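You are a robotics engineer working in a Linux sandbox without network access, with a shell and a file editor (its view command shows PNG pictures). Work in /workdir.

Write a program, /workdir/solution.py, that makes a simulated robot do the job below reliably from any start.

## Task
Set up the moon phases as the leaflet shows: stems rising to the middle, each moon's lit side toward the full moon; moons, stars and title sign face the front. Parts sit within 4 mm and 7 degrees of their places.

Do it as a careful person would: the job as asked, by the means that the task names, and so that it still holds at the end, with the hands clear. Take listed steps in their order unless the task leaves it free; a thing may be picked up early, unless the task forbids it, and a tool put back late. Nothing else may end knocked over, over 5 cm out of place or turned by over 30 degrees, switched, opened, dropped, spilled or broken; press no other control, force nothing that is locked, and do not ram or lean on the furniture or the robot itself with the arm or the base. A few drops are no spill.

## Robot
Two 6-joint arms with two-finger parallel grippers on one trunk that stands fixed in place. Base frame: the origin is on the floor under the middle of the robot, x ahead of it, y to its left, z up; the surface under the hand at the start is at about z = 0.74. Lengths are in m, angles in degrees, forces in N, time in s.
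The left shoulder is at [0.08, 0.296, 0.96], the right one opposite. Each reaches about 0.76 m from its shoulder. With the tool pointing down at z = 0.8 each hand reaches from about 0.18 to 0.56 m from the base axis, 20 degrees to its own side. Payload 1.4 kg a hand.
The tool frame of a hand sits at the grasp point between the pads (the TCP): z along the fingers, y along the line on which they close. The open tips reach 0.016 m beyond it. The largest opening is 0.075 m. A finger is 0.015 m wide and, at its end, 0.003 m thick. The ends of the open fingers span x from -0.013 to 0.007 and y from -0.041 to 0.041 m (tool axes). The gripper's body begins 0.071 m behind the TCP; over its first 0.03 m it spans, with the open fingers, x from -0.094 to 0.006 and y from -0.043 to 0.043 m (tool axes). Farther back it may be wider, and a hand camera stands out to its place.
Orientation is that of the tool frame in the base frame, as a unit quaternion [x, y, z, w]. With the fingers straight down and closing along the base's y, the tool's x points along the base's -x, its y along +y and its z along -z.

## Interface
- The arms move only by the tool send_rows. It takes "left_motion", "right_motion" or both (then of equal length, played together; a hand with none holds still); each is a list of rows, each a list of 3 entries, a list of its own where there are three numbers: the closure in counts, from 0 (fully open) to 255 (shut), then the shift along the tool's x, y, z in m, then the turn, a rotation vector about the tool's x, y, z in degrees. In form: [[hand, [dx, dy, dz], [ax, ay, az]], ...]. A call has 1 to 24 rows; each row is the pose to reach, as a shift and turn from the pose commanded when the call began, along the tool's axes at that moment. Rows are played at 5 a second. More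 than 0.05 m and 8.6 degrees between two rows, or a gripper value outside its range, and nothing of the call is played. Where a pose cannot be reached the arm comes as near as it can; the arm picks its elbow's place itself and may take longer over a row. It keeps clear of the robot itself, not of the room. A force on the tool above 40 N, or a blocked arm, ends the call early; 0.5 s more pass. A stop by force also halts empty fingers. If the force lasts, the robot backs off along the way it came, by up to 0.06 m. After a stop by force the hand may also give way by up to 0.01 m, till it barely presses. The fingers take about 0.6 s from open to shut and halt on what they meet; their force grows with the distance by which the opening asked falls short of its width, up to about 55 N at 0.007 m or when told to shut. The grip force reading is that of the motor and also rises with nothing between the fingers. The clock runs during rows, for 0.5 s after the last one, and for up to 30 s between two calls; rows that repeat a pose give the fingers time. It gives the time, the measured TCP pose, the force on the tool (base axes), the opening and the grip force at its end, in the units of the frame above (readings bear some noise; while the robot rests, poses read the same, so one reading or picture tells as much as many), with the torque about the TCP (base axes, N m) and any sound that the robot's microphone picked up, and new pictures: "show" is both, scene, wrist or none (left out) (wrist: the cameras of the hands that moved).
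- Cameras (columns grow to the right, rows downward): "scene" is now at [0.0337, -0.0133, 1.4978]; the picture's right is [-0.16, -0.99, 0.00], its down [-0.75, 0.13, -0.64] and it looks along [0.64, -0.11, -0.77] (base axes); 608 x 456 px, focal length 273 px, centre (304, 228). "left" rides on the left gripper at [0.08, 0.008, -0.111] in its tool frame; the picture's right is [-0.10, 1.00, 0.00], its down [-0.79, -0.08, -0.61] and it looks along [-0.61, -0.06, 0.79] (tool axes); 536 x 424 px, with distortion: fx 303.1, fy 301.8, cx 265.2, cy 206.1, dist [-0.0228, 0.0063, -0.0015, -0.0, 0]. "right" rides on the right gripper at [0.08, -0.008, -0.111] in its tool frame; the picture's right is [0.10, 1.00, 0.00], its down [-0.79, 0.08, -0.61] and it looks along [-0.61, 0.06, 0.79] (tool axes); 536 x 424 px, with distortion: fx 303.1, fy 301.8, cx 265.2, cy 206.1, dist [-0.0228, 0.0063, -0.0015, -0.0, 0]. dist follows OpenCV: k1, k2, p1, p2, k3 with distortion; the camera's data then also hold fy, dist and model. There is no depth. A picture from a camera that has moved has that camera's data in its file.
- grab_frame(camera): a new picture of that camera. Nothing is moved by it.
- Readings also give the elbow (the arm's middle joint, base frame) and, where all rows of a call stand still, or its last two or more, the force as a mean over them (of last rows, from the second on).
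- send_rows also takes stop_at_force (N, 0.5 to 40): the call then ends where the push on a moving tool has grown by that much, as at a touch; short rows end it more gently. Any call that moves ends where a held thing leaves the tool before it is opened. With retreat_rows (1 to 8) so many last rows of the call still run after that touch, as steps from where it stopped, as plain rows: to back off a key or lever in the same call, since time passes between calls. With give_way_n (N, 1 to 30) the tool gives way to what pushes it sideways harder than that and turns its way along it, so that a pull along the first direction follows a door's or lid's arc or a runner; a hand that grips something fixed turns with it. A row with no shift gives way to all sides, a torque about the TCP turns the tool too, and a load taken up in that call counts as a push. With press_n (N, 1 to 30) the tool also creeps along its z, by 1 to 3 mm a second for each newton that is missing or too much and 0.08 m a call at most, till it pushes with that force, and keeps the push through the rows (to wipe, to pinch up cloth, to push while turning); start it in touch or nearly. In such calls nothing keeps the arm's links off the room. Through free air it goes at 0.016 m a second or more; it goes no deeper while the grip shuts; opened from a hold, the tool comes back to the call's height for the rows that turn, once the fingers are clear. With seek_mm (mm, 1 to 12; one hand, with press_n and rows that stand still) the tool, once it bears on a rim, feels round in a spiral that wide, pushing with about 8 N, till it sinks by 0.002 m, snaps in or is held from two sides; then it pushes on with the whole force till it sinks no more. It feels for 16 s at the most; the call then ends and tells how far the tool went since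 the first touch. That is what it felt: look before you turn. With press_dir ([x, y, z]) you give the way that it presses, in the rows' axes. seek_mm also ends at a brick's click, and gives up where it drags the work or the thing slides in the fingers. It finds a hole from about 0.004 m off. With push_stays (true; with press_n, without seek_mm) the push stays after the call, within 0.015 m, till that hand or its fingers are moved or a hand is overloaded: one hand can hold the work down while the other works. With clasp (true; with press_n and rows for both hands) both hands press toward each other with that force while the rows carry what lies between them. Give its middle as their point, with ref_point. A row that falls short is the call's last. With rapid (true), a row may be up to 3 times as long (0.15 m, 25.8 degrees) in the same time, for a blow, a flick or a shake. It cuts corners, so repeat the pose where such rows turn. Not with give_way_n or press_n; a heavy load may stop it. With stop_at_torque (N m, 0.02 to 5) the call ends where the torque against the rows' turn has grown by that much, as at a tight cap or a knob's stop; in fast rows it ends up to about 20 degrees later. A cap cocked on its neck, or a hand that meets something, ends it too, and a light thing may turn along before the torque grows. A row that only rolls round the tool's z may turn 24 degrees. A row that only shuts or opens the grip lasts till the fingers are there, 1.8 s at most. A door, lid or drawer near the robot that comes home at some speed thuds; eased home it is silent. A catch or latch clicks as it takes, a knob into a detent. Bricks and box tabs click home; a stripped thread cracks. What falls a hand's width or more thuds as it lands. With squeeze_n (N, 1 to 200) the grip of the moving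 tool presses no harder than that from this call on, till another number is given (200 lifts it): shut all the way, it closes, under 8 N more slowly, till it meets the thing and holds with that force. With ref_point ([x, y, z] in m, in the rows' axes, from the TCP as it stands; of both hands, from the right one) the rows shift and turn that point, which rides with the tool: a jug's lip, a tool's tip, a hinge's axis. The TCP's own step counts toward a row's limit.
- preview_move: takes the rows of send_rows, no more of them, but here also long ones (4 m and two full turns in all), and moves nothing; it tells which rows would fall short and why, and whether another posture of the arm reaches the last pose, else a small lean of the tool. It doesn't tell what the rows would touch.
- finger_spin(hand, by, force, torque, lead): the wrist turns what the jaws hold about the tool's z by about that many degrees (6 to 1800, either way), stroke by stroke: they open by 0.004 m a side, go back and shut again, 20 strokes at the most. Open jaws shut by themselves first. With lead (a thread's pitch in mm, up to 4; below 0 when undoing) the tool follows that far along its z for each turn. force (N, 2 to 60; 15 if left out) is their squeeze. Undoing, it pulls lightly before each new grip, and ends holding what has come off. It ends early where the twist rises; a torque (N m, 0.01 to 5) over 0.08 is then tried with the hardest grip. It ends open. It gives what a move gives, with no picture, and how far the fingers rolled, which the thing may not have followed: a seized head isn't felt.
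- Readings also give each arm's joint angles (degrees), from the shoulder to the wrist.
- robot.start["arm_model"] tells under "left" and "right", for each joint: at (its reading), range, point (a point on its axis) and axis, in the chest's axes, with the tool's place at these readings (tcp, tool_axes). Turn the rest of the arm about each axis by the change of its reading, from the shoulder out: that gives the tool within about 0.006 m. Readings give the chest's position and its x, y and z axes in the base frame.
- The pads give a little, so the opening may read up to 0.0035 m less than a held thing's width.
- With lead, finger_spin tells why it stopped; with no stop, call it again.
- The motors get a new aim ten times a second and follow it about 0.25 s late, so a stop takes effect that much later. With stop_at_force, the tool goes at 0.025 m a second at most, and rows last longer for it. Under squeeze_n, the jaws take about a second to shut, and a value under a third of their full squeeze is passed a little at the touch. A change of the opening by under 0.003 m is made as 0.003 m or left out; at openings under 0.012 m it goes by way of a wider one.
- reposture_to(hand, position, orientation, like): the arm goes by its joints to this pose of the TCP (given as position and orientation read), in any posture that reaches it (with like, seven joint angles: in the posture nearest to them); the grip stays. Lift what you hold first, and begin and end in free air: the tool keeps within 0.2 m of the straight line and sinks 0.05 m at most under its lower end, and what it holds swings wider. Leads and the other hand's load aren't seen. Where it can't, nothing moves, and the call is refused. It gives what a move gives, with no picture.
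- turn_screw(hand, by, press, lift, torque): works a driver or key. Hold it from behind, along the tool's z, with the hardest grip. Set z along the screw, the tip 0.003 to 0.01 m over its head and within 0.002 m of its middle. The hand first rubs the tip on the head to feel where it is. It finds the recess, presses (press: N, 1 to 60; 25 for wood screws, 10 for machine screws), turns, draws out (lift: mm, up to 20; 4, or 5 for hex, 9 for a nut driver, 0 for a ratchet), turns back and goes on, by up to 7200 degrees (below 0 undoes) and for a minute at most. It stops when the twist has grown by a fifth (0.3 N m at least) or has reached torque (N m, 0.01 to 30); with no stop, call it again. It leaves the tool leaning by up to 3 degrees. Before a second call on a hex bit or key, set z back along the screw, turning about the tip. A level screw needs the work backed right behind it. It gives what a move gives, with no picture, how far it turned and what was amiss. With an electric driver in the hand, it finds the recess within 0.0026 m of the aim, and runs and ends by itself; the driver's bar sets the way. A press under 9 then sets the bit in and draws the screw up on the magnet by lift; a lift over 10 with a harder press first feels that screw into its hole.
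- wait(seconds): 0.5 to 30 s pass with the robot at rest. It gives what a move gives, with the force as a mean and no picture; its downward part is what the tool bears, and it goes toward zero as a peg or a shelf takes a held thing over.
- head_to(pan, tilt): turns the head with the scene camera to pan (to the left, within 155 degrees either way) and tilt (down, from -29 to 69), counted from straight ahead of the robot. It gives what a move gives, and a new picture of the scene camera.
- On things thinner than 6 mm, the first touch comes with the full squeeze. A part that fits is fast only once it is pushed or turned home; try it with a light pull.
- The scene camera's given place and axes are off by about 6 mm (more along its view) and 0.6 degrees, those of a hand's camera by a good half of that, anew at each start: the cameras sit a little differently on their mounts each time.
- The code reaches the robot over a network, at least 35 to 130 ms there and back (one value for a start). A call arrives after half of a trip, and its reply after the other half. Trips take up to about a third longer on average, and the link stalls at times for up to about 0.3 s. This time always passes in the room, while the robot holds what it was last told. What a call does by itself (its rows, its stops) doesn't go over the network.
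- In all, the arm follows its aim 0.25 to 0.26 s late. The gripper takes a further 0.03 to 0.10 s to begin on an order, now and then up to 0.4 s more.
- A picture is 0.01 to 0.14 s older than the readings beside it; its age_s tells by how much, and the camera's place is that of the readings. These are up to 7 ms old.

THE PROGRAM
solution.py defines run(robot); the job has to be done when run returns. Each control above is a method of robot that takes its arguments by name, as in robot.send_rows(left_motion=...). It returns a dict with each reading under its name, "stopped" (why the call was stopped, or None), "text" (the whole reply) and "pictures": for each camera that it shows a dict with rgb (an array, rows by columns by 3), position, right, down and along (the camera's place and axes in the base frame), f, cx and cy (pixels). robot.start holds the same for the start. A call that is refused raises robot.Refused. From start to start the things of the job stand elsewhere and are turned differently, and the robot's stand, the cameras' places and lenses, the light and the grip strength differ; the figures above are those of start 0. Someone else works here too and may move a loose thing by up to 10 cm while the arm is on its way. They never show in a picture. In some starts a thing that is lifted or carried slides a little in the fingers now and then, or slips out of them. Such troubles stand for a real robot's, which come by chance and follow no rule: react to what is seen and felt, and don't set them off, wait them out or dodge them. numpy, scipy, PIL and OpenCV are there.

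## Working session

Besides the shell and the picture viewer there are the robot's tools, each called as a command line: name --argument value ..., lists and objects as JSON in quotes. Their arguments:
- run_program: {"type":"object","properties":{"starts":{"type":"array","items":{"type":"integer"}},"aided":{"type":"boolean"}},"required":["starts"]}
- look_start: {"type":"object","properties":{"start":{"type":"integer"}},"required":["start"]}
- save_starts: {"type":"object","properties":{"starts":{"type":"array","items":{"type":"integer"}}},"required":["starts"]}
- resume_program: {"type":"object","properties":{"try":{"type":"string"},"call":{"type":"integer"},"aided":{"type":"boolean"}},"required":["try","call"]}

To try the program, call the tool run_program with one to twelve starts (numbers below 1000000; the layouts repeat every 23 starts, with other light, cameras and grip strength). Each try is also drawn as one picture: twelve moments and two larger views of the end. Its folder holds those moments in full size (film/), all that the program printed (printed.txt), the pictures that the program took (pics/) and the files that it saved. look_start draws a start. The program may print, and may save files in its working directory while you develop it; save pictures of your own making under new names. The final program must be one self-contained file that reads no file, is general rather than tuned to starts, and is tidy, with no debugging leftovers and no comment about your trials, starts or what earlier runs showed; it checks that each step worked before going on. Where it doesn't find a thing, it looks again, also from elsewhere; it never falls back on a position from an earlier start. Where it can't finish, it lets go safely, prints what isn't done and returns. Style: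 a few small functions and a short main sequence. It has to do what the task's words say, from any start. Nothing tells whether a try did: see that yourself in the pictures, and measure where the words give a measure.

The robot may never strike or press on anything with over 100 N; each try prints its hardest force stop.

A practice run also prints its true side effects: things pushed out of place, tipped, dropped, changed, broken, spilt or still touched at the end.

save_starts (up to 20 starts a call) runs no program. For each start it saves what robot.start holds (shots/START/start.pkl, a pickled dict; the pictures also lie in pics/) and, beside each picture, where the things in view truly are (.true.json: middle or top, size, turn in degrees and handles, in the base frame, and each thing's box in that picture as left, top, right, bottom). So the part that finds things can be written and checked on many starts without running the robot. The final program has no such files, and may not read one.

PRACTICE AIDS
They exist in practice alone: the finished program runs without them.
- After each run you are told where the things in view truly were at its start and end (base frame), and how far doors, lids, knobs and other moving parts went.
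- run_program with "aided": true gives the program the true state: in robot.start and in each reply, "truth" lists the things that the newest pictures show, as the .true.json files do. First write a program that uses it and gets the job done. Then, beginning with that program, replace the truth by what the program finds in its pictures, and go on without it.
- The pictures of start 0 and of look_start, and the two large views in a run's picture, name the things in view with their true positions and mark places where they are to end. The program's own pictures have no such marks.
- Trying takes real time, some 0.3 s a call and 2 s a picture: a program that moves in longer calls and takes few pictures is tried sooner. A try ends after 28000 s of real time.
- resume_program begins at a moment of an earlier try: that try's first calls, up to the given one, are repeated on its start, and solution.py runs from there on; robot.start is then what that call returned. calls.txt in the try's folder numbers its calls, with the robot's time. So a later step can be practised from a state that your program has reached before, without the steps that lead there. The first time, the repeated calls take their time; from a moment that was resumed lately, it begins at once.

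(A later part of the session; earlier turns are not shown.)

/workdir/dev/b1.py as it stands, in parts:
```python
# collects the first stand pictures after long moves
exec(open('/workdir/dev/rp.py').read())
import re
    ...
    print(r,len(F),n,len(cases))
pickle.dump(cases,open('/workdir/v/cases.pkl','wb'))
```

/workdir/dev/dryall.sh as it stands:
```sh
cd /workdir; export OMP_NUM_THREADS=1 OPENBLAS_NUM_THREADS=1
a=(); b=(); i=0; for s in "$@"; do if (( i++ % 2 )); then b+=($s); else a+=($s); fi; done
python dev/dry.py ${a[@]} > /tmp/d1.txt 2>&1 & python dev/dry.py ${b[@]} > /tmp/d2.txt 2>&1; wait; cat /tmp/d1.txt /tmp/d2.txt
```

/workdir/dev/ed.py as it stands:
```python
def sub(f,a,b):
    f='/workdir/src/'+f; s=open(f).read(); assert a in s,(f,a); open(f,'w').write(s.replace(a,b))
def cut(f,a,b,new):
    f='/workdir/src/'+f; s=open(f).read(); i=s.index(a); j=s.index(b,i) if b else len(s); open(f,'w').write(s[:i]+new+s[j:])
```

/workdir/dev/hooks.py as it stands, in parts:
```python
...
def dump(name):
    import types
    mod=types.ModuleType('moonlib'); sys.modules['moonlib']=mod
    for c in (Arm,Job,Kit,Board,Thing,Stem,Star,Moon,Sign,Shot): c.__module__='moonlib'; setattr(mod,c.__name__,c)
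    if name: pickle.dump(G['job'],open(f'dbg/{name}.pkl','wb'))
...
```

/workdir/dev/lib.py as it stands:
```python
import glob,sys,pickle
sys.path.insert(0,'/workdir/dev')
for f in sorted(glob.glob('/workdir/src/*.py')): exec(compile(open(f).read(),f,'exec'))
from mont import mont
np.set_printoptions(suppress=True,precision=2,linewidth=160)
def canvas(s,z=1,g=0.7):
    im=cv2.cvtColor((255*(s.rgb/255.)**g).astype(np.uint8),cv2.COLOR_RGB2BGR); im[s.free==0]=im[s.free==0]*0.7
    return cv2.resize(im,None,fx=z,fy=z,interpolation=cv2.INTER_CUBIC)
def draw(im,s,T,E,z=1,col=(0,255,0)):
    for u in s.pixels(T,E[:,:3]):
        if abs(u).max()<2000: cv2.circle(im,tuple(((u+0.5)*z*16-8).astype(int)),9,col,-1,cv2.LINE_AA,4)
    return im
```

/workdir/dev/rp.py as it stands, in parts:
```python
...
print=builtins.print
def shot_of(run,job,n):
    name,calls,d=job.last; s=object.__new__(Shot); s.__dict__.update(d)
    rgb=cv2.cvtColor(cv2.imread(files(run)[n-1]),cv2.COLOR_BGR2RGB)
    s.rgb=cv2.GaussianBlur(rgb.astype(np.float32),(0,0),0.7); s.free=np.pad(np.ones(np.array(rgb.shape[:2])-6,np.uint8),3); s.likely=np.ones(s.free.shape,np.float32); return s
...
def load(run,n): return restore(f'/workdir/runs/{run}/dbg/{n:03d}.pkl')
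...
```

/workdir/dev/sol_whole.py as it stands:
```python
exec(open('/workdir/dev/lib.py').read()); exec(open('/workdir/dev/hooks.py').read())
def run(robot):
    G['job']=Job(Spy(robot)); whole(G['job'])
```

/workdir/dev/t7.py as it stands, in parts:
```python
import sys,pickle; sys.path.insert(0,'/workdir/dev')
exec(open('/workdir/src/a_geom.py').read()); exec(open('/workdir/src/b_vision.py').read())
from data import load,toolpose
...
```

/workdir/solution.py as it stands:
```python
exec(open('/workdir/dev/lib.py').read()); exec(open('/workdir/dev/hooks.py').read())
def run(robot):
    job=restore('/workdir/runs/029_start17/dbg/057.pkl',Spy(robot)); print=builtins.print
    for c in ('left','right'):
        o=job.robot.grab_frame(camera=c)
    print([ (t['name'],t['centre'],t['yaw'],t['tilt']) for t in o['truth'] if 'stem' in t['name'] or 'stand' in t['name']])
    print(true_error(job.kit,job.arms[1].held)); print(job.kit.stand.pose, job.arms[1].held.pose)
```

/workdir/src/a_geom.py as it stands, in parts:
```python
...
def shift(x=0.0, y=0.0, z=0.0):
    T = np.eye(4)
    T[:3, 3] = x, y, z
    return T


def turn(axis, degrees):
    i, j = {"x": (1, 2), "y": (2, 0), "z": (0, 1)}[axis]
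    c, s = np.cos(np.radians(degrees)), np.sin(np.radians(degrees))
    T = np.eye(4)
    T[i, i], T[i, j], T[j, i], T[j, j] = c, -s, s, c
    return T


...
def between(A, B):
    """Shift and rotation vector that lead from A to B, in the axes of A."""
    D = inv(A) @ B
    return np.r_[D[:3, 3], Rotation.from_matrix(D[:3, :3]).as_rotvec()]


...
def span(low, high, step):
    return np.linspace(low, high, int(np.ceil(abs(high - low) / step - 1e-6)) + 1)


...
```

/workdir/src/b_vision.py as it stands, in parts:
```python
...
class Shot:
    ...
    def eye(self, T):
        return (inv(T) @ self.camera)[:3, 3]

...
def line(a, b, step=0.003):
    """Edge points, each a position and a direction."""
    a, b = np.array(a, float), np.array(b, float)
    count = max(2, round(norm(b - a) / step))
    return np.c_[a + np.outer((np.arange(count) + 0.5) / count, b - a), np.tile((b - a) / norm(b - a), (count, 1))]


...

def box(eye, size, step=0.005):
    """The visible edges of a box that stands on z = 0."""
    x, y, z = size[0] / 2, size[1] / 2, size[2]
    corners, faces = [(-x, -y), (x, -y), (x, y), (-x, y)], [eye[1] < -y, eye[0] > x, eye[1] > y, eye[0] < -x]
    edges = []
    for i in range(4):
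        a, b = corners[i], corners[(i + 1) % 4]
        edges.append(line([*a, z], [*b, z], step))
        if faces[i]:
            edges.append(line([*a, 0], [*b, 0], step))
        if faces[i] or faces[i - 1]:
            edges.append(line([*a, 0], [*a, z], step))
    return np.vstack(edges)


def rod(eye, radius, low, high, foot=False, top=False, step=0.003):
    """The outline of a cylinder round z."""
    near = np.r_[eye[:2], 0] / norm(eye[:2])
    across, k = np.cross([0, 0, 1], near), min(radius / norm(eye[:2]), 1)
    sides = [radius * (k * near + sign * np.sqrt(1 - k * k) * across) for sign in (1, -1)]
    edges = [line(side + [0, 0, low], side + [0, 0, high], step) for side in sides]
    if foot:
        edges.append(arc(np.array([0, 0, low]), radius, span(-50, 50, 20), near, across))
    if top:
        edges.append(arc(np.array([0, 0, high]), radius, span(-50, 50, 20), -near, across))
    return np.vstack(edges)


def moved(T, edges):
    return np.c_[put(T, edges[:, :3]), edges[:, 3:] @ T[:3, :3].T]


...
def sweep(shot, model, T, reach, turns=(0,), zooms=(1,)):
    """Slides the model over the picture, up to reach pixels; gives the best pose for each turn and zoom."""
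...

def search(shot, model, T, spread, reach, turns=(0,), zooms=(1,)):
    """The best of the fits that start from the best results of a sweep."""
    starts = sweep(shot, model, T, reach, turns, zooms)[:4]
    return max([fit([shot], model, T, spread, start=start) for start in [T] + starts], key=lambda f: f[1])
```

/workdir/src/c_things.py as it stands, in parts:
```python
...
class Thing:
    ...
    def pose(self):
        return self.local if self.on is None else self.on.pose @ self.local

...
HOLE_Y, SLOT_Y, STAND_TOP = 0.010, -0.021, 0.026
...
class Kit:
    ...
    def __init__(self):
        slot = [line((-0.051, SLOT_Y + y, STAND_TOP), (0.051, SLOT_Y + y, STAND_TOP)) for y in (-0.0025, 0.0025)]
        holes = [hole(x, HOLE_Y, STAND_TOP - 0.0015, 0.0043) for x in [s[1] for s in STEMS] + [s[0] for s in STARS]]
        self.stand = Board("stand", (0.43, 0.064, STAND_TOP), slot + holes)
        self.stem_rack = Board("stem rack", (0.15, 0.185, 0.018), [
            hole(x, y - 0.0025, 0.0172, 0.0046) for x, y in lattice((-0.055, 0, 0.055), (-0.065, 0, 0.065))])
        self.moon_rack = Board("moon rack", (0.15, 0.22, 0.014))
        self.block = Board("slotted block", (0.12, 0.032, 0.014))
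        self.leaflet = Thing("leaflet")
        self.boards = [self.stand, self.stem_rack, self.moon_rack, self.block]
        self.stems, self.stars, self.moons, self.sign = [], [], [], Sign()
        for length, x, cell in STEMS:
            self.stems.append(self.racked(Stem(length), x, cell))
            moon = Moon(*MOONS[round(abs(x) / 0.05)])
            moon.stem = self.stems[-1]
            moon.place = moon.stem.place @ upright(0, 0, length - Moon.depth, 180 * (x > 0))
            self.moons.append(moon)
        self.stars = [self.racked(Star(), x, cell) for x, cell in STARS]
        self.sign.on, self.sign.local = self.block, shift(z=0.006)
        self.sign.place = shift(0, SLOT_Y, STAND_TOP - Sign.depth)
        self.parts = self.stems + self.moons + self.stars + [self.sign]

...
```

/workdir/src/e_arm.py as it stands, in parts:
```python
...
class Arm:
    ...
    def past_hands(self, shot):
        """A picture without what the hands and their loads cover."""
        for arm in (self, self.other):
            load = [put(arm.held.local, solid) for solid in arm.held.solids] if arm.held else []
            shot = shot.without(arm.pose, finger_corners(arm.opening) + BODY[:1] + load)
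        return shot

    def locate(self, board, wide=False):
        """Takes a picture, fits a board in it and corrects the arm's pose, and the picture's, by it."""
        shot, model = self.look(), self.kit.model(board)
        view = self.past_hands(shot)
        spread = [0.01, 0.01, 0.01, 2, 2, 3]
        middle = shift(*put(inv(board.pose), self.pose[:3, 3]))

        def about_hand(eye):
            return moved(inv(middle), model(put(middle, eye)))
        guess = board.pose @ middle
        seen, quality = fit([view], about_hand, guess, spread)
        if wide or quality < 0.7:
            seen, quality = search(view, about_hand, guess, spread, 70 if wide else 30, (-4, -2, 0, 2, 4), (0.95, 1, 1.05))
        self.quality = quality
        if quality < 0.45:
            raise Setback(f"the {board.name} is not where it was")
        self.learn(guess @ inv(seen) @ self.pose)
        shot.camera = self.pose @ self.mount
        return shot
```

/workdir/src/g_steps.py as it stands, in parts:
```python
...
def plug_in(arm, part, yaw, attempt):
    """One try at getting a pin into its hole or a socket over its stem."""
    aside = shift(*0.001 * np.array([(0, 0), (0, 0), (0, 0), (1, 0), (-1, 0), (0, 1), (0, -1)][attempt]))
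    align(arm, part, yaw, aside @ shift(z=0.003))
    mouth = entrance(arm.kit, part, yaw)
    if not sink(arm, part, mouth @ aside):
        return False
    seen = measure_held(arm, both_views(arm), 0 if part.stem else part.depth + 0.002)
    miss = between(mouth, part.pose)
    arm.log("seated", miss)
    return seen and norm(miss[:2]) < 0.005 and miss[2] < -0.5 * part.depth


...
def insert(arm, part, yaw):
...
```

View /workdir/v/a.png

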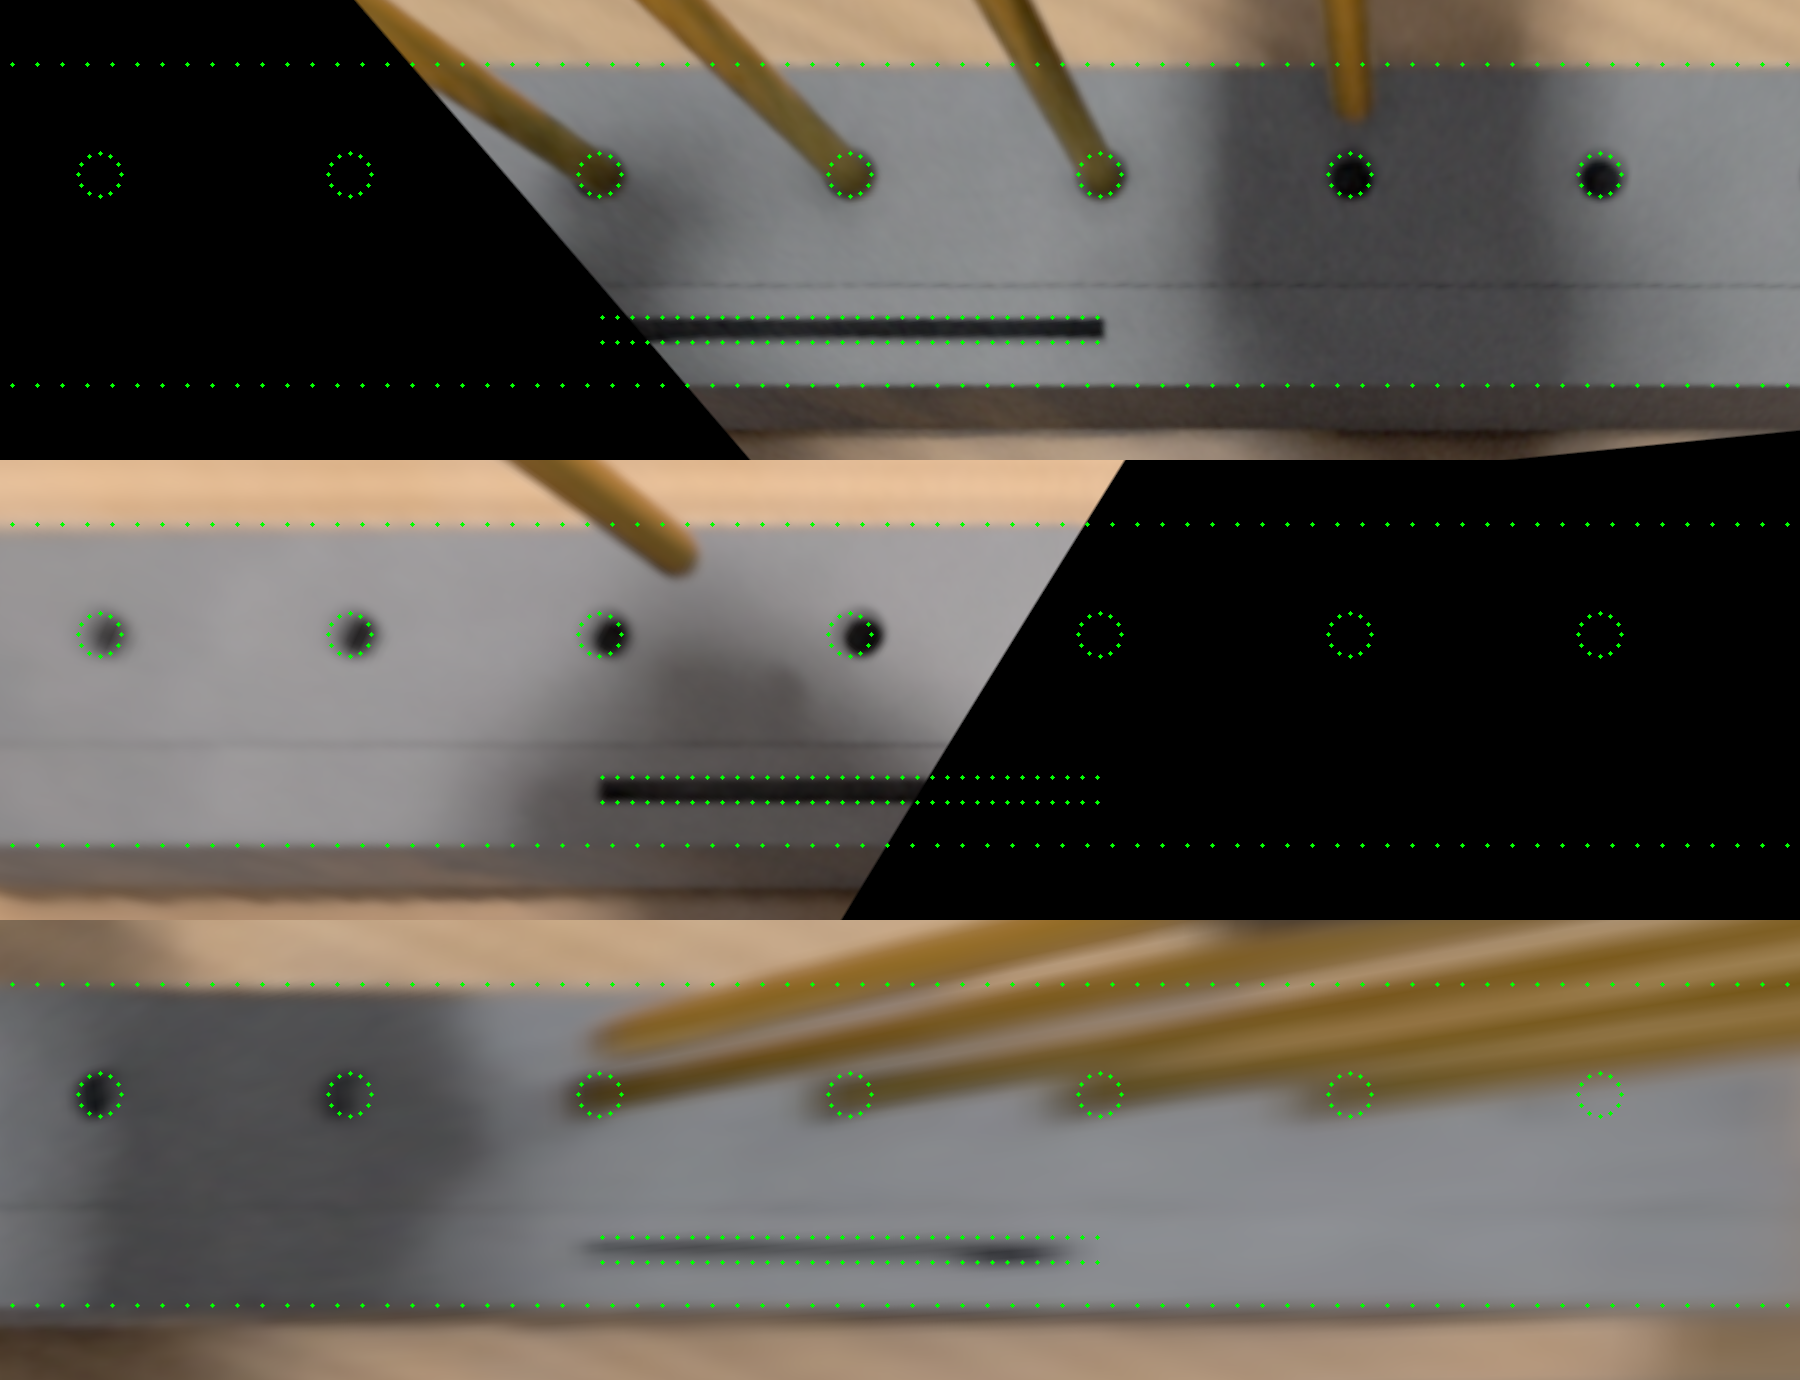

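```bash
cd /workdir; cp -r src /tmp/src_old; python - <<'E'
import sys; sys.path.insert(0,'dev')
from ed import *
cut('b_vision.py','def box(','def rod(','''def box(eye, size, step=0.005):
    """The visible edges of a box that stands on z = 0, but for the foot of a face that is seen edge on."""
    x, y, z = size[0] / 2, size[1] / 2, size[2]
    corners, ahead = [(-x, -y), (x, -y), (x, y), (-x, y)], [-y - eye[1], eye[0] - x, eye[1] - y, -x - eye[0]]
    edges = []
    for i in range(4):
        a, b = corners[i], corners[(i + 1) % 4]
        spacing = step * (norm(np.subtract(a, b)) / 0.15) ** 0.5
        foot = line([*a, 0], [*b, 0], spacing)
        apart = z * ahead[i] / np.hypot(ahead[i], eye[2]) / norm(foot[:, :3] - eye, axis=1)
        edges += [line([*a, z], [*b, z], spacing), foot[apart > 0.015]]
        if max(ahead[i], ahead[i - 1]) > 0:
            edges.append(line([*a, 0], [*a, z], step))
    return np.vstack(edges)


''')
sub('c_things.py','''        slot = [line((-0.051, SLOT_Y + y, STAND_TOP), (0.051, SLOT_Y + y, STAND_TOP)) for y in (-0.0025, 0.0025)]
''','''        slot = [line((-0.0505, SLOT_Y + y, STAND_TOP), (0.0505, SLOT_Y + y, STAND_TOP), 0.005) for y in (-0.0023, 0.0023)]
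        slot += [line((x, SLOT_Y - 0.001, STAND_TOP), (x, SLOT_Y + 0.001, STAND_TOP), 0.0004) for x in (-0.0505, 0.0505)]
''')
E
cat > dev/b2.py <<'E'
exec(open('/workdir/dev/rp.py').read())
fit=_fit
cases=pickle.load(open('/workdir/v/cases.pkl','rb'))[int(sys.argv[1])::2]; out=[]
for r,n,side,q0 in cases:
    j=load(r,n); shot=shot_of(r,j,n); a=[a for a in j.arms if a.name[0]==side][0]; board=j.kit.stand
    model=j.kit.model(board); view=a.past_hands(shot); spread=[0.01,0.01,0.01,2,2,3]
    middle=shift(*put(inv(board.pose),a.pose[:3,3])); about=lambda eye: moved(inv(middle),model(put(middle,eye))); guess=board.pose@middle
    t=time.time(); res=[fit([view],about,guess,spread)]; t1=time.time()
    for st in sweep(view,about,guess,30,(-4,-2,0,2,4),(0.95,1,1.05))[:4]: res.append(fit([view],about,guess,spread,start=st))
    t2=time.time()
    best=max(res,key=lambda f:f[1])[0]; B=best@inv(middle)
    for base in (best,):
      for M in (shift(0.008),shift(-0.008),shift(z=STAND_TOP)@turn('x',3)@shift(z=-STAND_TOP),shift(z=STAND_TOP)@turn('x',-3)@shift(z=-STAND_TOP)):
        res.append(fit([view],about,guess,spread,(5,3,2,2),start=B@M@middle))
    out.append((r,n,side,q0,[(between(guess,T),q) for T,q in res],put(inv(board.pose),shot.camera[:3,3]),(t1-t,t2-t1,time.time()-t2)))
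pickle.dump(out,open(f'/workdir/v/b2_{sys.argv[1]}.pkl','wb'))
E
export OMP_NUM_THREADS=1 OPENBLAS_NUM_THREADS=1; time (python dev/b2.py 0 & python dev/b2.py 1; wait)
cat > dev/b3.py <<'E'
import pickle,numpy as np
np.set_printoptions(suppress=True,precision=1,linewidth=200)
o=sorted(sum([pickle.load(open(f'/workdir/v/b2_{i}.pkl','rb')) for i in (0,1)],[]),key=lambda c:c[:2])
f=lambda v:np.r_[v[:3]*1000,np.degrees(v[3:])]
print('time',np.mean([c[6] for c in o],0)*1000)
J=[];n1=n2=0
for r,n,side,q0,res,cam,_ in o:
    b=max(res,key=lambda x:x[1]); s=max(res[:5],key=lambda x:x[1]); J.append(f(b[0]))
    d1,d2=f(res[0][0]-b[0]),f(s[0]-b[0])
    bad=lambda d:np.linalg.norm(d[:3])>2.5 or np.linalg.norm(d[3:])>1
    n1+=bad(d1); n2+=bad(d2)
    if bad(d1) or bad(d2): print(r[4:],n,side,'old %.2f plain %.2f sweep %.2f best %.2f'%(q0,res[0][1],s[1],b[1]),'jump',f(b[0]),'plain',d1,'sweep',np.linalg.norm(d2[:3]).round(1),np.linalg.norm(d2[3:]).round(1),(cam*100).round())
print(len(o),n1,n2,np.std(J,0),np.percentile([max(x[1] for x in c[4]) for c in o],[0,5,25,50,95])*100)
E
python dev/b3.py
```

```text
time [ 34.9 213.3 105.8]
start1 8 r old 0.96 plain 0.25 sweep 0.95 best 0.95 jump [ -2.9 -11.2   2.2   1.    0.5  -0.2] plain [ 0.8 10.  -5.9 -0.9  1.2  0.1] sweep 0.0 0.0 [14.  1. 14.]
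start1 20 l old 0.78 plain 0.74 sweep 0.74 best 0.76 jump [12.3 -2.2 -2.4  1.  -0.4 -0.1] plain [-10.8  -0.9   3.   -1.3   0.1   0.1] sweep 6.9 0.5 [-23.  -9.  10.]
start1 102 r old 0.81 plain 0.21 sweep 0.83 best 0.83 jump [-4.   5.4  3.8  0.5  0.9 -0.5] plain [ 4.1 -8.6 -1.1 -0.1 -0.5 -0.3] sweep 0.0 0.0 [-6. -8. 14.]
start1 104 l old 0.84 plain 0.80 sweep 0.80 best 0.81 jump [-0.2  1.2  1.6  1.3  0.3 -0.3] plain [-3.   0.4 -0.4 -0.2 -0.2 -0. ] sweep 3.1 0.3 [-42.  -0.  16.]
start1 192 l old 0.73 plain 0.67 sweep 0.81 best 0.81 jump [ 1.1 -1.9 -0.7 -0.4 -0.6 -0.2] plain [ 0.7  1.9 -0.9 -1.   0.1  0. ] sweep 0.0 0.0 [-23.  -0.  20.]
start1 212 l old 0.66 plain 0.45 sweep 0.67 best 0.67 jump [ 0.9  0.1  3.8 -0.8 -1.2 -0.2] plain [ 0.2  1.6 -2.7  0.8  1.   0.2] sweep 0.0 0.0 [ 10. -12.  16.]
start1 238 l old 0.79 plain 0.73 sweep 0.73 best 0.88 jump [ 4.1  1.5  2.6 -0.2 -0.3 -0.1] plain [-6.6  0.1 -0.  -0.1 -0.3  0. ] sweep 6.6 0.3 [-27.   2.  21.]
start1 252 r old 0.69 plain 0.17 sweep 0.69 best 0.69 jump [-3.7  2.5  7.3  0.3  1.7 -0.2] plain [ 0.8 -5.9 -6.  -3.2 -2.8  0.1] sweep 0.0 0.0 [-19. -13.  13.]
start1 261 l old 0.73 plain 0.31 sweep 0.72 best 0.72 jump [ 7.3 -3.9  1.6 -0.4  0.8  0.1] plain [-7.8 -0.7  0.9 -0.6  0.4  1.3] sweep 0.1 0.1 [-20. -16.  13.]
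start1 271 r old 0.74 plain 0.31 sweep 0.71 best 0.71 jump [-3.4  2.7 -1.3  0.4 -0.6 -0.8] plain [ 3.1  0.4 -4.  -0.3  1.1  1.2] sweep 0.0 0.0 [12. -4. 20.]
start11 18 r old 0.92 plain 0.23 sweep 0.92 best 0.92 jump [-4.5 -9.8  1.6 -0.4  0.6 -0.1] plain [ 1.1 12.6 -1.7 -1.   0.4  1.1] sweep 0.0 0.0 [ 5. -9. 21.]
start11 20 l old 0.80 plain 0.73 sweep 0.89 best 0.89 jump [ 5.6 -0.7  2.4  0.9 -0.6  0. ] plain [-7.7  2.2  0.1 -1.3 -0.2 -0. ] sweep 0.0 0.0 [-27.  -2.  16.]
start11 70 l old 0.86 plain 0.67 sweep 0.88 best 0.88 jump [-1.1  2.9 -5.2 -0.3 -0.4 -0.1] plain [ 1.1 -1.7  4.4  0.9  0.8  0.1] sweep 0.3 0.1 [-13.  16.  16.]
start11 108 r old 0.83 plain 0.56 sweep 0.88 best 0.88 jump [ 0.1  2.7  1.1  0.8  0.9 -0.1] plain [ 0.3 -1.7  0.4 -1.2 -0.1  1.9] sweep 0.0 0.0 [-7. -8. 16.]
start11 110 l old 0.83 plain 0.63 sweep 0.75 best 0.75 jump [-0.9 -2.2 -0.3 -0.2  0.1 -0.2] plain [-10.9   7.    8.7  -0.7   0.9  -0.2] sweep 0.0 0.0 [-42.   6.  16.]
start11 213 l old 0.58 plain 0.35 sweep 0.59 best 0.59 jump [-0.4  1.6  7.3 -0.4 -1.4 -0.1] plain [ 0.  -1.  -3.4 -1.6  0.2 -1.6] sweep 0.0 0.0 [  9. -12.  16.]
start11 234 l old 0.79 plain 0.70 sweep 0.83 best 0.83 jump [ 7.6  1.9  4.4 -0.  -0.   0.2] plain [-8.8 -0.1 -0.6 -0.1 -0.5  0.1] sweep 0.0 0.0 [-27.   2.  21.]
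start11 236 r old 0.77 plain 0.45 sweep 0.78 best 0.78 jump [ 4.2 -2.1 -0.5 -2.1  1.8  1.7] plain [-4.7  1.3 -2.8  1.7 -0.  -2.6] sweep 0.0 0.0 [  5. -18.  19.]
start11 251 r old 0.68 plain 0.19 sweep 0.69 best 0.69 jump [ 1.   9.7  6.4 -0.1  1.5  1.1] plain [-1.2 -9.  -4.9 -2.8 -1.1  0.7] sweep 0.0 0.0 [-14. -11.  15.]
start11 272 r old 0.75 plain 0.42 sweep 0.76 best 0.76 jump [-5.9  1.3 -0.3  0.8 -0.9 -0.3] plain [ 3.7 -1.7  0.5  0.5  2.9  0.5] sweep 0.0 0.0 [13. -4. 21.]
start11 291 r old 0.80 plain 0.28 sweep 0.75 best 0.75 jump [ 1.7  4.5  0.7 -0.7 -1.7  0.3] plain [-2.7 -3.1 -2.4  1.8  2.1  0.4] sweep 0.0 0.0 [ 6. -5. 19.]
start11 345 l old 0.70 plain 0.64 sweep 0.67 best 0.67 jump [ 2.9  1.6 -2.1  0.5 -0.4  0.1] plain [-2.3 -0.7  1.6  0.  -0.1 -0.2] sweep 0.0 0.0 [-21.  -7.  28.]
start15 23 r old 0.90 plain 0.23 sweep 0.87 best 0.87 jump [-4.1 -7.   0.8 -1.4  0.9 -0.1] plain [ 4.   7.1 -3.4  1.7  1.2 -0. ] sweep 0.0 0.0 [  5. -11.  20.]
start15 61 l old 0.78 plain 0.18 sweep 0.74 best 0.74 jump [ 2.7 -9.8  0.4 -0.4 -2.6 -0.4] plain [ 3.6 10.8 -6.4  2.9  2.  -0.5] sweep 0.0 0.0 [-18.  -8.  10.]
start15 74 r old 0.82 plain 0.39 sweep 0.83 best 0.83 jump [-3.6 -1.6 -0.5 -0.9  1.3 -0.1] plain [ 8.   0.9  1.  -1.   0.1  0.2] sweep 0.0 0.0 [ -0. -10.  20.]
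start15 89 r old 0.81 plain 0.39 sweep 0.91 best 0.91 jump [-5.  -0.5 -0.2  0.3  0.9  0. ] plain [ 8.5  1.1  1.1 -1.8 -0.3 -0.2] sweep 0.0 0.0 [ 11. -10.  18.]
start15 91 l old 0.76 plain 0.47 sweep 0.73 best 0.73 jump [-7.1 -5.7 -4.3  0.8 -0.5 -0.2] plain [ 7.   5.2  5.2  1.1  0.6 -0.8] sweep 0.2 0.1 [-15.  17.  11.]
start15 131 r old 0.84 plain 0.30 sweep 0.87 best 0.87 jump [-3.7 -0.4  0.6 -0.2  1.5  0. ] plain [ 2.4  0.1 -2.6  1.1 -1.1 -0.6] sweep 0.0 0.0 [-9. -9. 17.]
start15 133 l old 0.90 plain 0.83 sweep 0.85 best 0.85 jump [-2.4  0.4 -3.  -0.8  0.9 -0.5] plain [ 1.2 -2.3 -0.6  1.2 -0.2 -0. ] sweep 0.1 0.0 [-42.  -0.  16.]
start15 146 r old 0.81 plain 0.64 sweep 0.80 best 0.81 jump [-2.8 -1.9 -4.9 -0.3 -0.7  0.1] plain [ 1.4 -1.7 16.1 -0.5 -2.4 -0.6] sweep 0.1 0.0 [24. -5. 20.]
start15 159 l old 0.76 plain 0.29 sweep 0.78 best 0.78 jump [ 4.7 -3.3  2.5 -0.8 -0.9 -0.2] plain [-3.2  3.4 -5.6  2.  -0.  -0.5] sweep 0.0 0.0 [-6. -5. 26.]
start15 197 l old 0.69 plain 0.22 sweep 0.68 best 0.68 jump [ 1.9 -4.8  3.8 -0.4 -0.9  0.3] plain [ 1.5  4.2 -7.2  2.3  0.9 -3.5] sweep 0.0 0.0 [-2. -5. 21.]
start15 199 r old 0.83 plain 0.44 sweep 0.83 best 0.83 jump [-4.1 -3.6 -3.5  0.2 -1.4  0. ] plain [ 2.7 -1.4  3.1 -0.4  1.4 -0.5] sweep 0.0 0.0 [ 24. -20.  15.]
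start15 220 l old 0.76 plain 0.77 sweep 0.77 best 0.79 jump [ 4.9  0.6  3.2 -0.2 -0.5 -0.4] plain [-6.3  0.2  0.1 -0.1  0.3  0. ] sweep 6.3 0.3 [-22.   2.  24.]
start15 233 l old 0.66 plain 0.27 sweep 0.65 best 0.66 jump [ 2.8 -6.1  9.6 -1.1 -1.8 -1.6] plain [ 0.8 10.4 -7.6 -0.4  3.8  4.2] sweep 0.0 0.0 [  9. -13.  16.]
start15 235 r old 0.76 plain 0.34 sweep 0.76 best 0.76 jump [-0.3 -2.6 -8.8 -0.7 -1.4  0.3] plain [ 1.2  1.  12.4 -1.1  1.3 -1.3] sweep 0.0 0.0 [38. -9. 13.]
start15 255 l old 0.76 plain 0.64 sweep 0.64 best 0.90 jump [ 6.   2.   2.2 -0.5 -0.  -0.3] plain [-8.7  0.1 -0.3 -0.  -0.5  0.1] sweep 8.7 0.5 [-26.   2.  22.]
start15 270 r old 0.78 plain 0.21 sweep 0.77 best 0.77 jump [-6.6  5.8  4.8 -0.6  1.7  0.1] plain [ 8.3 -1.8 -3.2  3.1 -1.  -1.3] sweep 0.0 0.0 [-21. -13.  14.]
start15 272 l old 0.67 plain 0.56 sweep 0.57 best 0.58 jump [-9.8  2.  -3.5 -0.8  0.4 -0.1] plain [ 6.3  0.1  0.3  0.1  0.  -0. ] sweep 0.2 0.1 [-45.   4.  10.]
start15 291 l old 0.73 plain 0.42 sweep 0.71 best 0.71 jump [ 3.1  4.9  6.4  0.2  1.  -0. ] plain [-2.1 -2.3 -9.4  1.9 -2.1  0.2] sweep 0.1 0.1 [-23. -15.  13.]
start15 304 l old 0.76 plain 0.33 sweep 0.75 best 0.75 jump [ 1.9 -3.   8.7  0.4 -0.9 -0.3] plain [ 1.2 -1.8 -8.5  1.2  0.8  0.1] sweep 0.0 0.0 [-6. 15. 11.]
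start12 8 r old 0.78 plain 0.70 sweep 0.89 best 0.89 jump [ 2.8  2.8  4.5  0.6 -1.  -0.4] plain [-6.5  1.3 -0.2 -1.2 -0.2 -0. ] sweep 0.0 0.0 [-19.  -1.  13.]
start12 32 r old 0.91 plain 0.23 sweep 0.94 best 0.94 jump [ 0.  -9.7  2.8 -0.2  1.1 -0.2] plain [ 1.9  8.6  0.1 -0.9 -1.4 -0.3] sweep 0.0 0.0 [ 4. -9. 21.]
start12 34 l old 0.74 plain 0.65 sweep 0.85 best 0.85 jump [ 3.9  0.4  2.1  0.6 -0.9  0.3] plain [-8.8  0.6  2.8 -1.2  0.1  0.1] sweep 0.0 0.0 [-25. -10.  16.]
start12 66 r old 0.89 plain 0.34 sweep 0.89 best 0.90 jump [-3.2 -3.1  2.4 -0.6  1.9  0.2] plain [ 2.   1.9 -6.   1.5 -0.9  0.8] sweep 0.0 0.0 [-1. -8. 21.]
start12 98 r old 0.86 plain 0.45 sweep 0.88 best 0.88 jump [-2.9  0.8  3.2  0.1  1.1 -0.4] plain [ 2.5 -0.6  2.4 -0.7 -0.1 -0.3] sweep 0.0 0.0 [-6. -9. 18.]
start12 100 l old 0.75 plain 0.66 sweep 0.77 best 0.77 jump [ 1.  -4.5 -3.6  1.3 -0.4 -0. ] plain [-2.2  3.7  3.1 -2.4  0.2  0. ] sweep 0.0 0.0 [-36.  -6.  16.]
start12 143 l old 0.85 plain 0.83 sweep 0.93 best 0.93 jump [ 4.1 -2.5  2.2 -0.3 -0.6 -0.5] plain [-4.1  1.1  0.1 -0.4  0.4 -0. ] sweep 0.0 0.0 [-13.   2.  26.]
start12 145 r old 0.93 plain 0.49 sweep 0.93 best 0.93 jump [ 3.7  3.3 -1.7 -0.1 -0.1 -0.8] plain [-5.4  0.9  1.4 -0.4  0.4  0.5] sweep 0.0 0.0 [  2. -26.  26.]
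start12 156 l old 0.82 plain 0.20 sweep 0.87 best 0.87 jump [ 3.6 -3.4  0.6  0.6 -1.1 -0.9] plain [-3.7  2.8 -1.1  0.7  1.2 -1.3] sweep 0.0 0.0 [-6. -4. 25.]
start12 190 l old 0.78 plain 0.29 sweep 0.77 best 0.77 jump [ 3.3  1.1  4.4 -0.1 -1.1  0.3] plain [-1.5 -2.1 -1.7 -1.6  0.7  0.5] sweep 0.0 0.0 [  4. -11.  18.]
start12 227 r old 0.79 plain 0.21 sweep 0.78 best 0.78 jump [ 2.4 -1.6 -7.1 -1.  -2.  -2.1] plain [-1.9  6.   5.8  0.1  3.8  5. ] sweep 0.0 0.0 [ 16. -13.  14.]
start12 264 r old 0.84 plain 0.22 sweep 0.83 best 0.83 jump [-5.3  3.2  9.5 -0.2  1.9  0.2] plain [  3.7  -7.1 -10.3   0.9  -2.    0.3] sweep 0.0 0.0 [-21. -12.  14.]
start12 266 l old 0.70 plain 0.63 sweep 0.63 best 0.64 jump [ 2.1 -3.2 -0.4  1.3  0.3  0.2] plain [ 4.3  2.9 -3.3 -2.8 -0.3  0. ] sweep 6.2 2.8 [-45.   4.  10.]
start12 275 l old 0.76 plain 0.27 sweep 0.73 best 0.74 jump [ 5.6 -4.2  4.4  0.3  0.7 -0.1] plain [-4.   8.6 -5.7  1.5 -0.3 -0.8] sweep 0.2 0.1 [-23. -15.  10.]
start12 286 r old 0.82 plain 0.38 sweep 0.82 best 0.82 jump [-3.8  4.7 -2.  -0.5 -0.4  0.1] plain [ 4.  -4.3 -0.4  3.1  2.7  1.4] sweep 0.0 0.0 [13. -4. 21.]
start14 21 l old 0.82 plain 0.54 sweep 0.79 best 0.79 jump [-2.6 -2.3 -2.4 -1.6  0.1 -0.3] plain [ 2.7  5.8  0.4 -0.   0.2 -1.1] sweep 0.0 0.0 [-21. -12.  10.]
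start14 54 l old 0.90 plain 0.45 sweep 0.91 best 0.91 jump [ 3.4 -3.4 -5.4  0.4 -0.  -0.5] plain [-6.   4.9  2.1  0.4  0.2  0.3] sweep 0.0 0.0 [-30. -10.  16.]
start14 97 l old 0.71 plain 0.66 sweep 0.82 best 0.82 jump [ 3.3 -2.1  2.5 -0.6 -0.8  0.1] plain [-4.2 -0.8  0.5 -0.  -0.1 -0.1] sweep 0.0 0.0 [ -8. -17.  11.]
start14 110 l old 0.83 plain 0.46 sweep 0.81 best 0.81 jump [-5.  -2.3 -5.3 -0.8  1.2  0.2] plain [ 2.2  2.3  3.7  1.2 -1.6 -0.5] sweep 0.0 0.0 [-22. -10.  13.]
start14 163 l old 0.83 plain 0.75 sweep 0.90 best 0.90 jump [ 3.1  0.7  1.2 -0.5 -0.6 -0.4] plain [-5.8 -0.1  0.2  0.1  0.2 -0. ] sweep 0.0 0.0 [-17.   1.  26.]
start14 176 l old 0.75 plain 0.19 sweep 0.72 best 0.72 jump [  8.2 -10.2   2.2  -0.2  -1.7  -0.6] plain [-8.4 10.1 -2.2  0.5  0.9 -0.4] sweep 0.0 0.0 [-1. -5. 21.]
start17 22 r old 0.71 plain 0.68 sweep 0.91 best 0.91 jump [-4.3 -2.4  0.5  0.   0.9  0.1] plain [ 8.6  0.9 -1.5 -0.3  1.1  0.3] sweep 0.0 0.0 [ 9. -6. 18.]
start22 20 l old 0.85 plain 0.30 sweep 0.83 best 0.83 jump [ 3.5 -1.5 -9.1 -0.9  0.1 -0.6] plain [-1.3  3.5  4.9  2.1  0.1  0. ] sweep 0.0 0.0 [-25.  -9.  16.]
start22 54 r old 0.86 plain 0.88 sweep 0.89 best 0.89 jump [-1.4  1.6  2.  -1.4 -0.1 -0.4] plain [ 0.4 -1.2 -1.8  1.1  0.4  0.2] sweep 0.0 0.0 [ 2. -9. 20.]
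start22 87 r old 0.84 plain 0.82 sweep 0.84 best 0.85 jump [-2.  -2.3  0.5  0.2  0.9  0. ] plain [-0.3  1.   1.5 -1.3 -0.4 -0.2] sweep 0.0 0.0 [ -3. -10.  16.]
start22 89 l old 0.72 plain 0.46 sweep 0.67 best 0.68 jump [-2.1 -5.7  0.9 -0.3  0.5 -0.1] plain [-0.8  7.   0.4 -0.3  0.1 -0.8] sweep 1.4 1.0 [-34.  -5.  10.]
start22 123 l old 0.76 plain 0.70 sweep 0.71 best 0.71 jump [-2.  -1.1 -3.5  0.8  0.5 -0.5] plain [ 4.1  0.9  0.9 -0.7  0.2  0. ] sweep 0.2 0.0 [-39.  -7.  10.]
start4 18 l old 0.82 plain 0.36 sweep 0.80 best 0.80 jump [ 4.6 -3.2 -5.   0.1  0.3 -0.6] plain [ 0.   3.6 -0.7  2.7  0.  -0.1] sweep 0.0 0.0 [-24.  -6.  10.]
start4 51 l old 0.75 plain 0.67 sweep 0.74 best 0.74 jump [ 5.6 -0.5 -4.4 -0.2  0.2 -0.6] plain [-0.9  1.8 -0.  -1.4 -0.5 -0. ] sweep 0.0 0.0 [-30.  -1.  10.]
start4 83 l old 0.84 plain 0.78 sweep 0.86 best 0.87 jump [ 0.1 -7.1 -5.9  1.7 -0.8 -0.1] plain [-1.   5.3  2.3 -2.1  0.1 -0. ] sweep 0.3 0.1 [-37.  -5.  23.]
start4 107 l old 0.86 plain 0.52 sweep 0.87 best 0.87 jump [ 1.8  1.5  6.6  1.1 -0.4  0.1] plain [-3.8 -2.6 -0.3 -0.8  0.8  1.1] sweep 0.0 0.0 [-12.  -7.  23.]
start4 120 r old 0.85 plain 0.30 sweep 0.82 best 0.82 jump [-1.8  4.5  4.4  0.3  0.8 -0.5] plain [ 0.6 -8.5  0.1  4.4  0.2  0.4] sweep 0.0 0.0 [ -9. -12.  14.]
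start4 122 l old 0.68 plain 0.35 sweep 0.42 best 0.42 jump [-2.  -8.6  4.4 -0.4  1.7 -2.6] plain [  8.6  14.  -16.1   0.7  -2.2   2. ] sweep 0.0 0.0 [-42.  -7.  23.]
start4 190 l old 0.78 plain 0.59 sweep 0.77 best 0.77 jump [ 1.7  2.8  3.8  0.1 -0.1  0.1] plain [-0.9 -1.3 -1.5  0.9 -0.5 -0.1] sweep 0.0 0.0 [  7. -12.  21.]
start4 235 l old 0.61 plain 0.47 sweep 0.57 best 0.59 jump [ 1.6  1.1  3.1 -0.2 -1.5  0.2] plain [-0.2  3.2 -1.6 -0.5  1.4  2. ] sweep 1.1 0.6 [ 12. -13.  15.]
start4 237 r old 0.82 plain 0.47 sweep 0.75 best 0.75 jump [-1.6 -5.4 -4.2  0.5 -0.3  0.3] plain [ 3.5 11.2  3.1 -0.4 -0.3  1.4] sweep 0.0 0.0 [41. -6. 19.]
start4 257 l old 0.85 plain 0.81 sweep 0.81 best 0.85 jump [ 7.5  0.7  0.3 -0.1 -0.7  0.2] plain [-9.2  0.1 -0.2 -0.1 -0.5  0. ] sweep 9.2 0.5 [-26.   2.  22.]
start4 274 r old 0.67 plain 0.18 sweep 0.67 best 0.68 jump [-2.5  6.3  6.1 -0.8  0.8  0.1] plain [ 0.1 -9.  -5.  -1.8 -2.4 -1.7] sweep 0.3 0.1 [-16. -13.  13.]
start4 303 r old 0.65 plain 0.48 sweep 0.64 best 0.64 jump [-8.1 -1.5  0.  -0.   0.7  0.1] plain [ 5.5  0.6 -2.2 -0.9 -0.5  0.1] sweep 0.0 0.0 [31.  2. 19.]
start6 8 l old 0.98 plain 0.34 sweep 0.98 best 0.98 jump [ 2.4 -6.4  2.5  1.1 -1.   0.1] plain [-3.5  5.3 -5.6 -1.1 -1.3 -1.2] sweep 0.0 0.0 [-14.   1.  15.]
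start6 19 l old 0.80 plain 0.36 sweep 0.75 best 0.78 jump [-1.1  1.1 -7.9 -0.3 -0.6 -0.6] plain [-0.1  0.7  9.1 -1.3  1.3 -0.4] sweep 2.8 0.7 [-23.  -9.  10.]
start6 31 r old 0.78 plain 0.42 sweep 0.81 best 0.81 jump [-2.  -3.9  2.  -0.5  1.  -0.1] plain [ 9.   2.7 -5.   0.4  1.7  1.3] sweep 0.0 0.0 [ 10. -10.  19.]
start6 51 l old 0.87 plain 0.38 sweep 0.86 best 0.86 jump [ 2.7 -3.4 -6.1 -0.3  0.2 -0.5] plain [-13.6   2.8  10.8  -0.1  -0.    0.5] sweep 0.0 0.0 [-31.  -6.  16.]
start6 70 l old 0.88 plain 0.38 sweep 0.91 best 0.91 jump [-3.9  5.1  2.3 -0.4 -0.3 -0. ] plain [ 8.5 -7.5 -4.8  1.8  0.2  1.1] sweep 0.0 0.0 [-15. -11.  23.]
start6 84 r old 0.83 plain 0.41 sweep 0.86 best 0.86 jump [-2.9 -0.5  4.3  0.   1.2 -0.1] plain [ 1.8 -2.2 -3.   2.3 -0.5 -0.3] sweep 0.0 0.0 [-3. -9. 19.]
start6 86 l old 0.73 plain 0.46 sweep 0.70 best 0.70 jump [ 2.8 -8.7 -6.9  1.7 -0.2 -0.1] plain [ 3.2 10.4 -2.9 -2.2 -0.4  0.1] sweep 0.0 0.0 [-36.  -5.  16.]
start6 105 l old 0.83 plain 0.80 sweep 0.82 best 0.82 jump [ 1.3  2.2  5.2  0.  -0.1  0.5] plain [-0.4  0.1 -3.   0.8 -0.5 -0.4] sweep 0.1 0.0 [-12. -13.  18.]
start6 118 r old 0.84 plain 0.20 sweep 0.83 best 0.83 jump [-3.9 -1.3  4.6  0.   1.5 -0.1] plain [ 4.6  0.2 -4.3  0.9 -2.3 -0.5] sweep 0.0 0.0 [-4. -7. 16.]
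start6 120 l old 0.80 plain 0.39 sweep 0.78 best 0.78 jump [ 0.5 -3.1 -6.6 -0.5  0.2 -0.6] plain [-9.5  6.5  7.5 -0.1 -0.3 -0.8] sweep 0.0 0.0 [-41.  -9.  23.]
start6 136 r old 0.72 plain 0.68 sweep 0.81 best 0.81 jump [-0.7 -1.4 -5.  -0.7 -0.4  0.1] plain [-7.3  1.5  7.6 -0.5 -1.6 -0. ] sweep 0.0 0.0 [25. -2. 20.]
start6 171 l old 0.88 plain 0.59 sweep 0.88 best 0.88 jump [ 4.9 -1.5  1.1 -0.7 -1.1 -0.4] plain [-6.5 -0.9 -1.3  0.1 -0.7  1.1] sweep 0.0 0.0 [-16.  -0.  25.]
start6 191 l old 0.71 plain 0.54 sweep 0.70 best 0.70 jump [-1.1  1.9  3.2 -0.  -0.5 -0.4] plain [ 2.9  1.6 -4.8 -0.3 -0.6  0. ] sweep 0.0 0.0 [-1. -4. 22.]
start6 193 r old 0.82 plain 0.50 sweep 0.79 best 0.79 jump [-2.3 -3.6 -4.  -0.3 -0.4 -0.4] plain [-0.2  0.8  5.5 -0.3 -0.1  0. ] sweep 0.0 0.0 [ 21. -21.  15.]
start6 216 l old 0.81 plain 0.67 sweep 0.67 best 0.78 jump [ 8.5  1.   5.6 -0.4 -0.9 -0.2] plain [-5.5  1.2  1.7 -0.3  1.1 -0.3] sweep 5.9 1.1 [-21.   4.  23.]
306 95 10 [2.8 2.7 3.  0.6 0.8 0.4] [42.  68.9 76.6 83.1 91.7]
real	1m0.942s
user	1m57.185s
sys	0m2.156s
```

```bash
cd /workdir; python - <<'E'
import sys; sys.path.insert(0,'dev')
from ed import *
cut('b_vision.py','def search(',None,'''def search(shot, model, T, spread, reach, turns=(0,), zooms=(1,)):
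    """The best of the fits that start from a sweep's best results, and from either side of the best of these."""
    def merit(result):
        return result[1] - 0.002 * norm(between(T, result[0])[:3] / spread[:3]) ** 2
    best = max([fit([shot], model, T, spread, start=M) for M in [T] + sweep(shot, model, T, reach, turns, zooms)[:4]], key=merit)
    return max([best] + [fit([shot], model, T, spread, (5, 3, 2, 2), best[0] @ shift(x)) for x in (-0.008, 0.008)], key=merit)
''')
sub('b_vision.py','''radius, span(-50, 50, 20), near, across))''','''radius, span(-50, 50, 10), near, across))''')
cut('e_arm.py','''        view = self.past_hands(shot)
        spread''','''        self.quality''','''        middle = shift(*put(inv(board.pose), self.pose[:3, 3]))

        def about_hand(eye):
            return moved(inv(middle), model(put(middle, eye)))
        guess, spread = board.pose @ middle, [0.01, 0.01, 0.01, 2, 2, 3]
        seen, quality = search(self.past_hands(shot), about_hand, guess, spread, 70 if wide else 30, span(-4, 4, 2), (0.95, 1, 1.05))
''')
sub('g_steps.py','''norm(miss[:2]) < 0.005 and''','''norm(miss[:2]) < (0.003 if part.stem else 0.0022) and''')
E
time bash dev/dryall.sh 0 1 2 3 4 5 6 7 8 9 11 12 13 14 15 16 17 18 19 20 21 22 | cut -c1-140 > /tmp/dry.txt; grep -c . /tmp/dry.txt; grep == /tmp/dry.txt; grep -v == /tmp/dry.txt | awk '{print $1,$2}' | sort | uniq -c
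```

```text
44
== 0 stand [0.42 0.01] -72 gain 10.6 grasps 22 rows 2449 t 43
== 2 stand [ 0.43 -0.03] -75 gain 2.6 grasps 22 rows 2507 t 40
== 4 stand [0.43 0.07] -73 gain 7.1 grasps 21 rows 2362 t 35
== 6 stand [0.42 0.01] -74 gain 18.1 grasps 23 rows 2564 t 41
== 8 stand [ 0.34 -0.06] -89 gain 202.8 grasps 23 rows 2618 t 47
== 11 stand [0.42 0.01] -70 gain 5.3 grasps 24 rows 2666 t 45
== 13 stand [0.34 0.  ] -89 gain 221.6 grasps 22 rows 2579 t 45
== 15 stand [ 0.4  -0.04] -87 gain 210.1 grasps 21 rows 2490 t 41
== 17 stand [0.3  0.02] -91 gain 10.0 grasps 21 rows 2564 t 85
== 19 stand [ 0.34 -0.09] -90 gain 82.7 grasps 22 rows 2534 t 69
== 21 stand [0.4 0. ] -75 gain 8.3 grasps 22 rows 2519 t 54
== 1 stand [0.42 0.03] -76 gain 27.6 grasps 22 rows 2452 t 43
== 3 stand [0.42 0.04] -68 gain 28.3 grasps 23 rows 2635 t 42
== 5 stand [ 0.41 -0.02] -77 gain 53.2 grasps 22 rows 2534 t 43
== 7 stand [ 0.34 -0.06] -91 gain 45.4 grasps 24 rows 2678 t 53
== 9 stand [ 0.35 -0.01] -90 gain 18.9 grasps 23 rows 2575 t 50
== 12 stand [ 0.45 -0.04] -86 gain 224.4 grasps 22 rows 2570 t 35
== 14 stand [0.45 0.03] -81 gain 13.2 grasps 22 rows 2520 t 34
== 16 stand [ 0.37 -0.04] -91 gain 191.7 grasps 23 rows 2602 t 38
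== 18 stand [0.41 0.05] -72 gain 9.7 grasps 24 rows 2574 t 52
== 20 stand [ 0.36 -0.01] -92 gain 88.7 grasps 22 rows 2516 t 55
== 22 stand [0.43 0.05] -74 gain 13.7 grasps 19 rows 2094 t 45
      4 ! transfer
     17 ! watch
      1 tight way
real	9m5.612s
user	16m27.470s
sys	0m4.120s
```

```bash
cd /workdir; grep -v '^==.*zzz' /tmp/dry.txt | awk '/^==/{s=$2;next}{print s": "$0}'
```

```text
0: ! watch title sign left angle 153 dist 0.35 blind 0.8 clear 0.044 ease 15
2: ! watch title sign left angle 147 dist 0.35 blind 0.7 clear 0.036 ease 12
8: ! watch star left angle 174 dist 0.34 blind 0.0 clear 0.030 ease 24
8: ! watch title sign left angle 152 dist 0.35 blind 0.8 clear 0.027 ease 18
11: ! watch title sign left angle 153 dist 0.35 blind 0.8 clear 0.037 ease 12
13: ! watch title sign left angle 161 dist 0.31 blind 0.5 clear 0.035 ease 23
17: ! transfer star -0.195 r 0.03 tilt 30 merit -0.30 ease [36.  6.] clear [14.  1.] blind 0.0 yaw 110
17: ! watch star left angle 165 dist 0.35 blind 0.0 clear 0.039 ease 31
17: ! watch title sign left angle 61 dist 0.35 blind 0.5 clear 0.022 ease 18
19: ! watch star left angle 156 dist 0.31 blind 0.0 clear 0.034 ease 23
19: ! watch title sign left angle 152 dist 0.35 blind 0.8 clear 0.028 ease 18
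21:    tight way left -0.008 clear 0.003 at 2.9 arms 0.322 crescent moon in grasp
21: ! watch title sign left angle 153 dist 0.35 blind 0.8 clear 0.033 ease 13
1: ! watch title sign left angle 146 dist 0.35 blind 0.6 clear 0.031 ease 10
3: ! watch title sign left angle 153 dist 0.35 blind 0.8 clear 0.031 ease 12
5: ! watch title sign left angle 152 dist 0.35 blind 0.8 clear 0.044 ease 18
7: ! watch title sign left angle 152 dist 0.35 blind 0.8 clear 0.027 ease 22
14: ! transfer star -0.195 l 0.008 tilt 55 merit -0.04 ease [ 4. 32.] clear [18. 11.] blind 0.5 yaw 0
16: ! transfer star -0.195 r 0.03 tilt 20 merit -0.28 ease [12.  5.] clear [16.  0.] blind 0.1 yaw 60
16: ! watch title sign right angle 149 dist 0.30 blind 0.6 clear 0.029 ease 16
20: ! watch title sign left angle 153 dist 0.27 blind 0.3 clear 0.033 ease 13
22: ! transfer star -0.195 r 0.008 tilt 40 merit -0.51 ease [20.  4.] clear [12. -0.] blind 0.0 yaw 110
```

```bash
cd /workdir; cp dev/sol_whole.py solution.py
```

```text
(no output)
```

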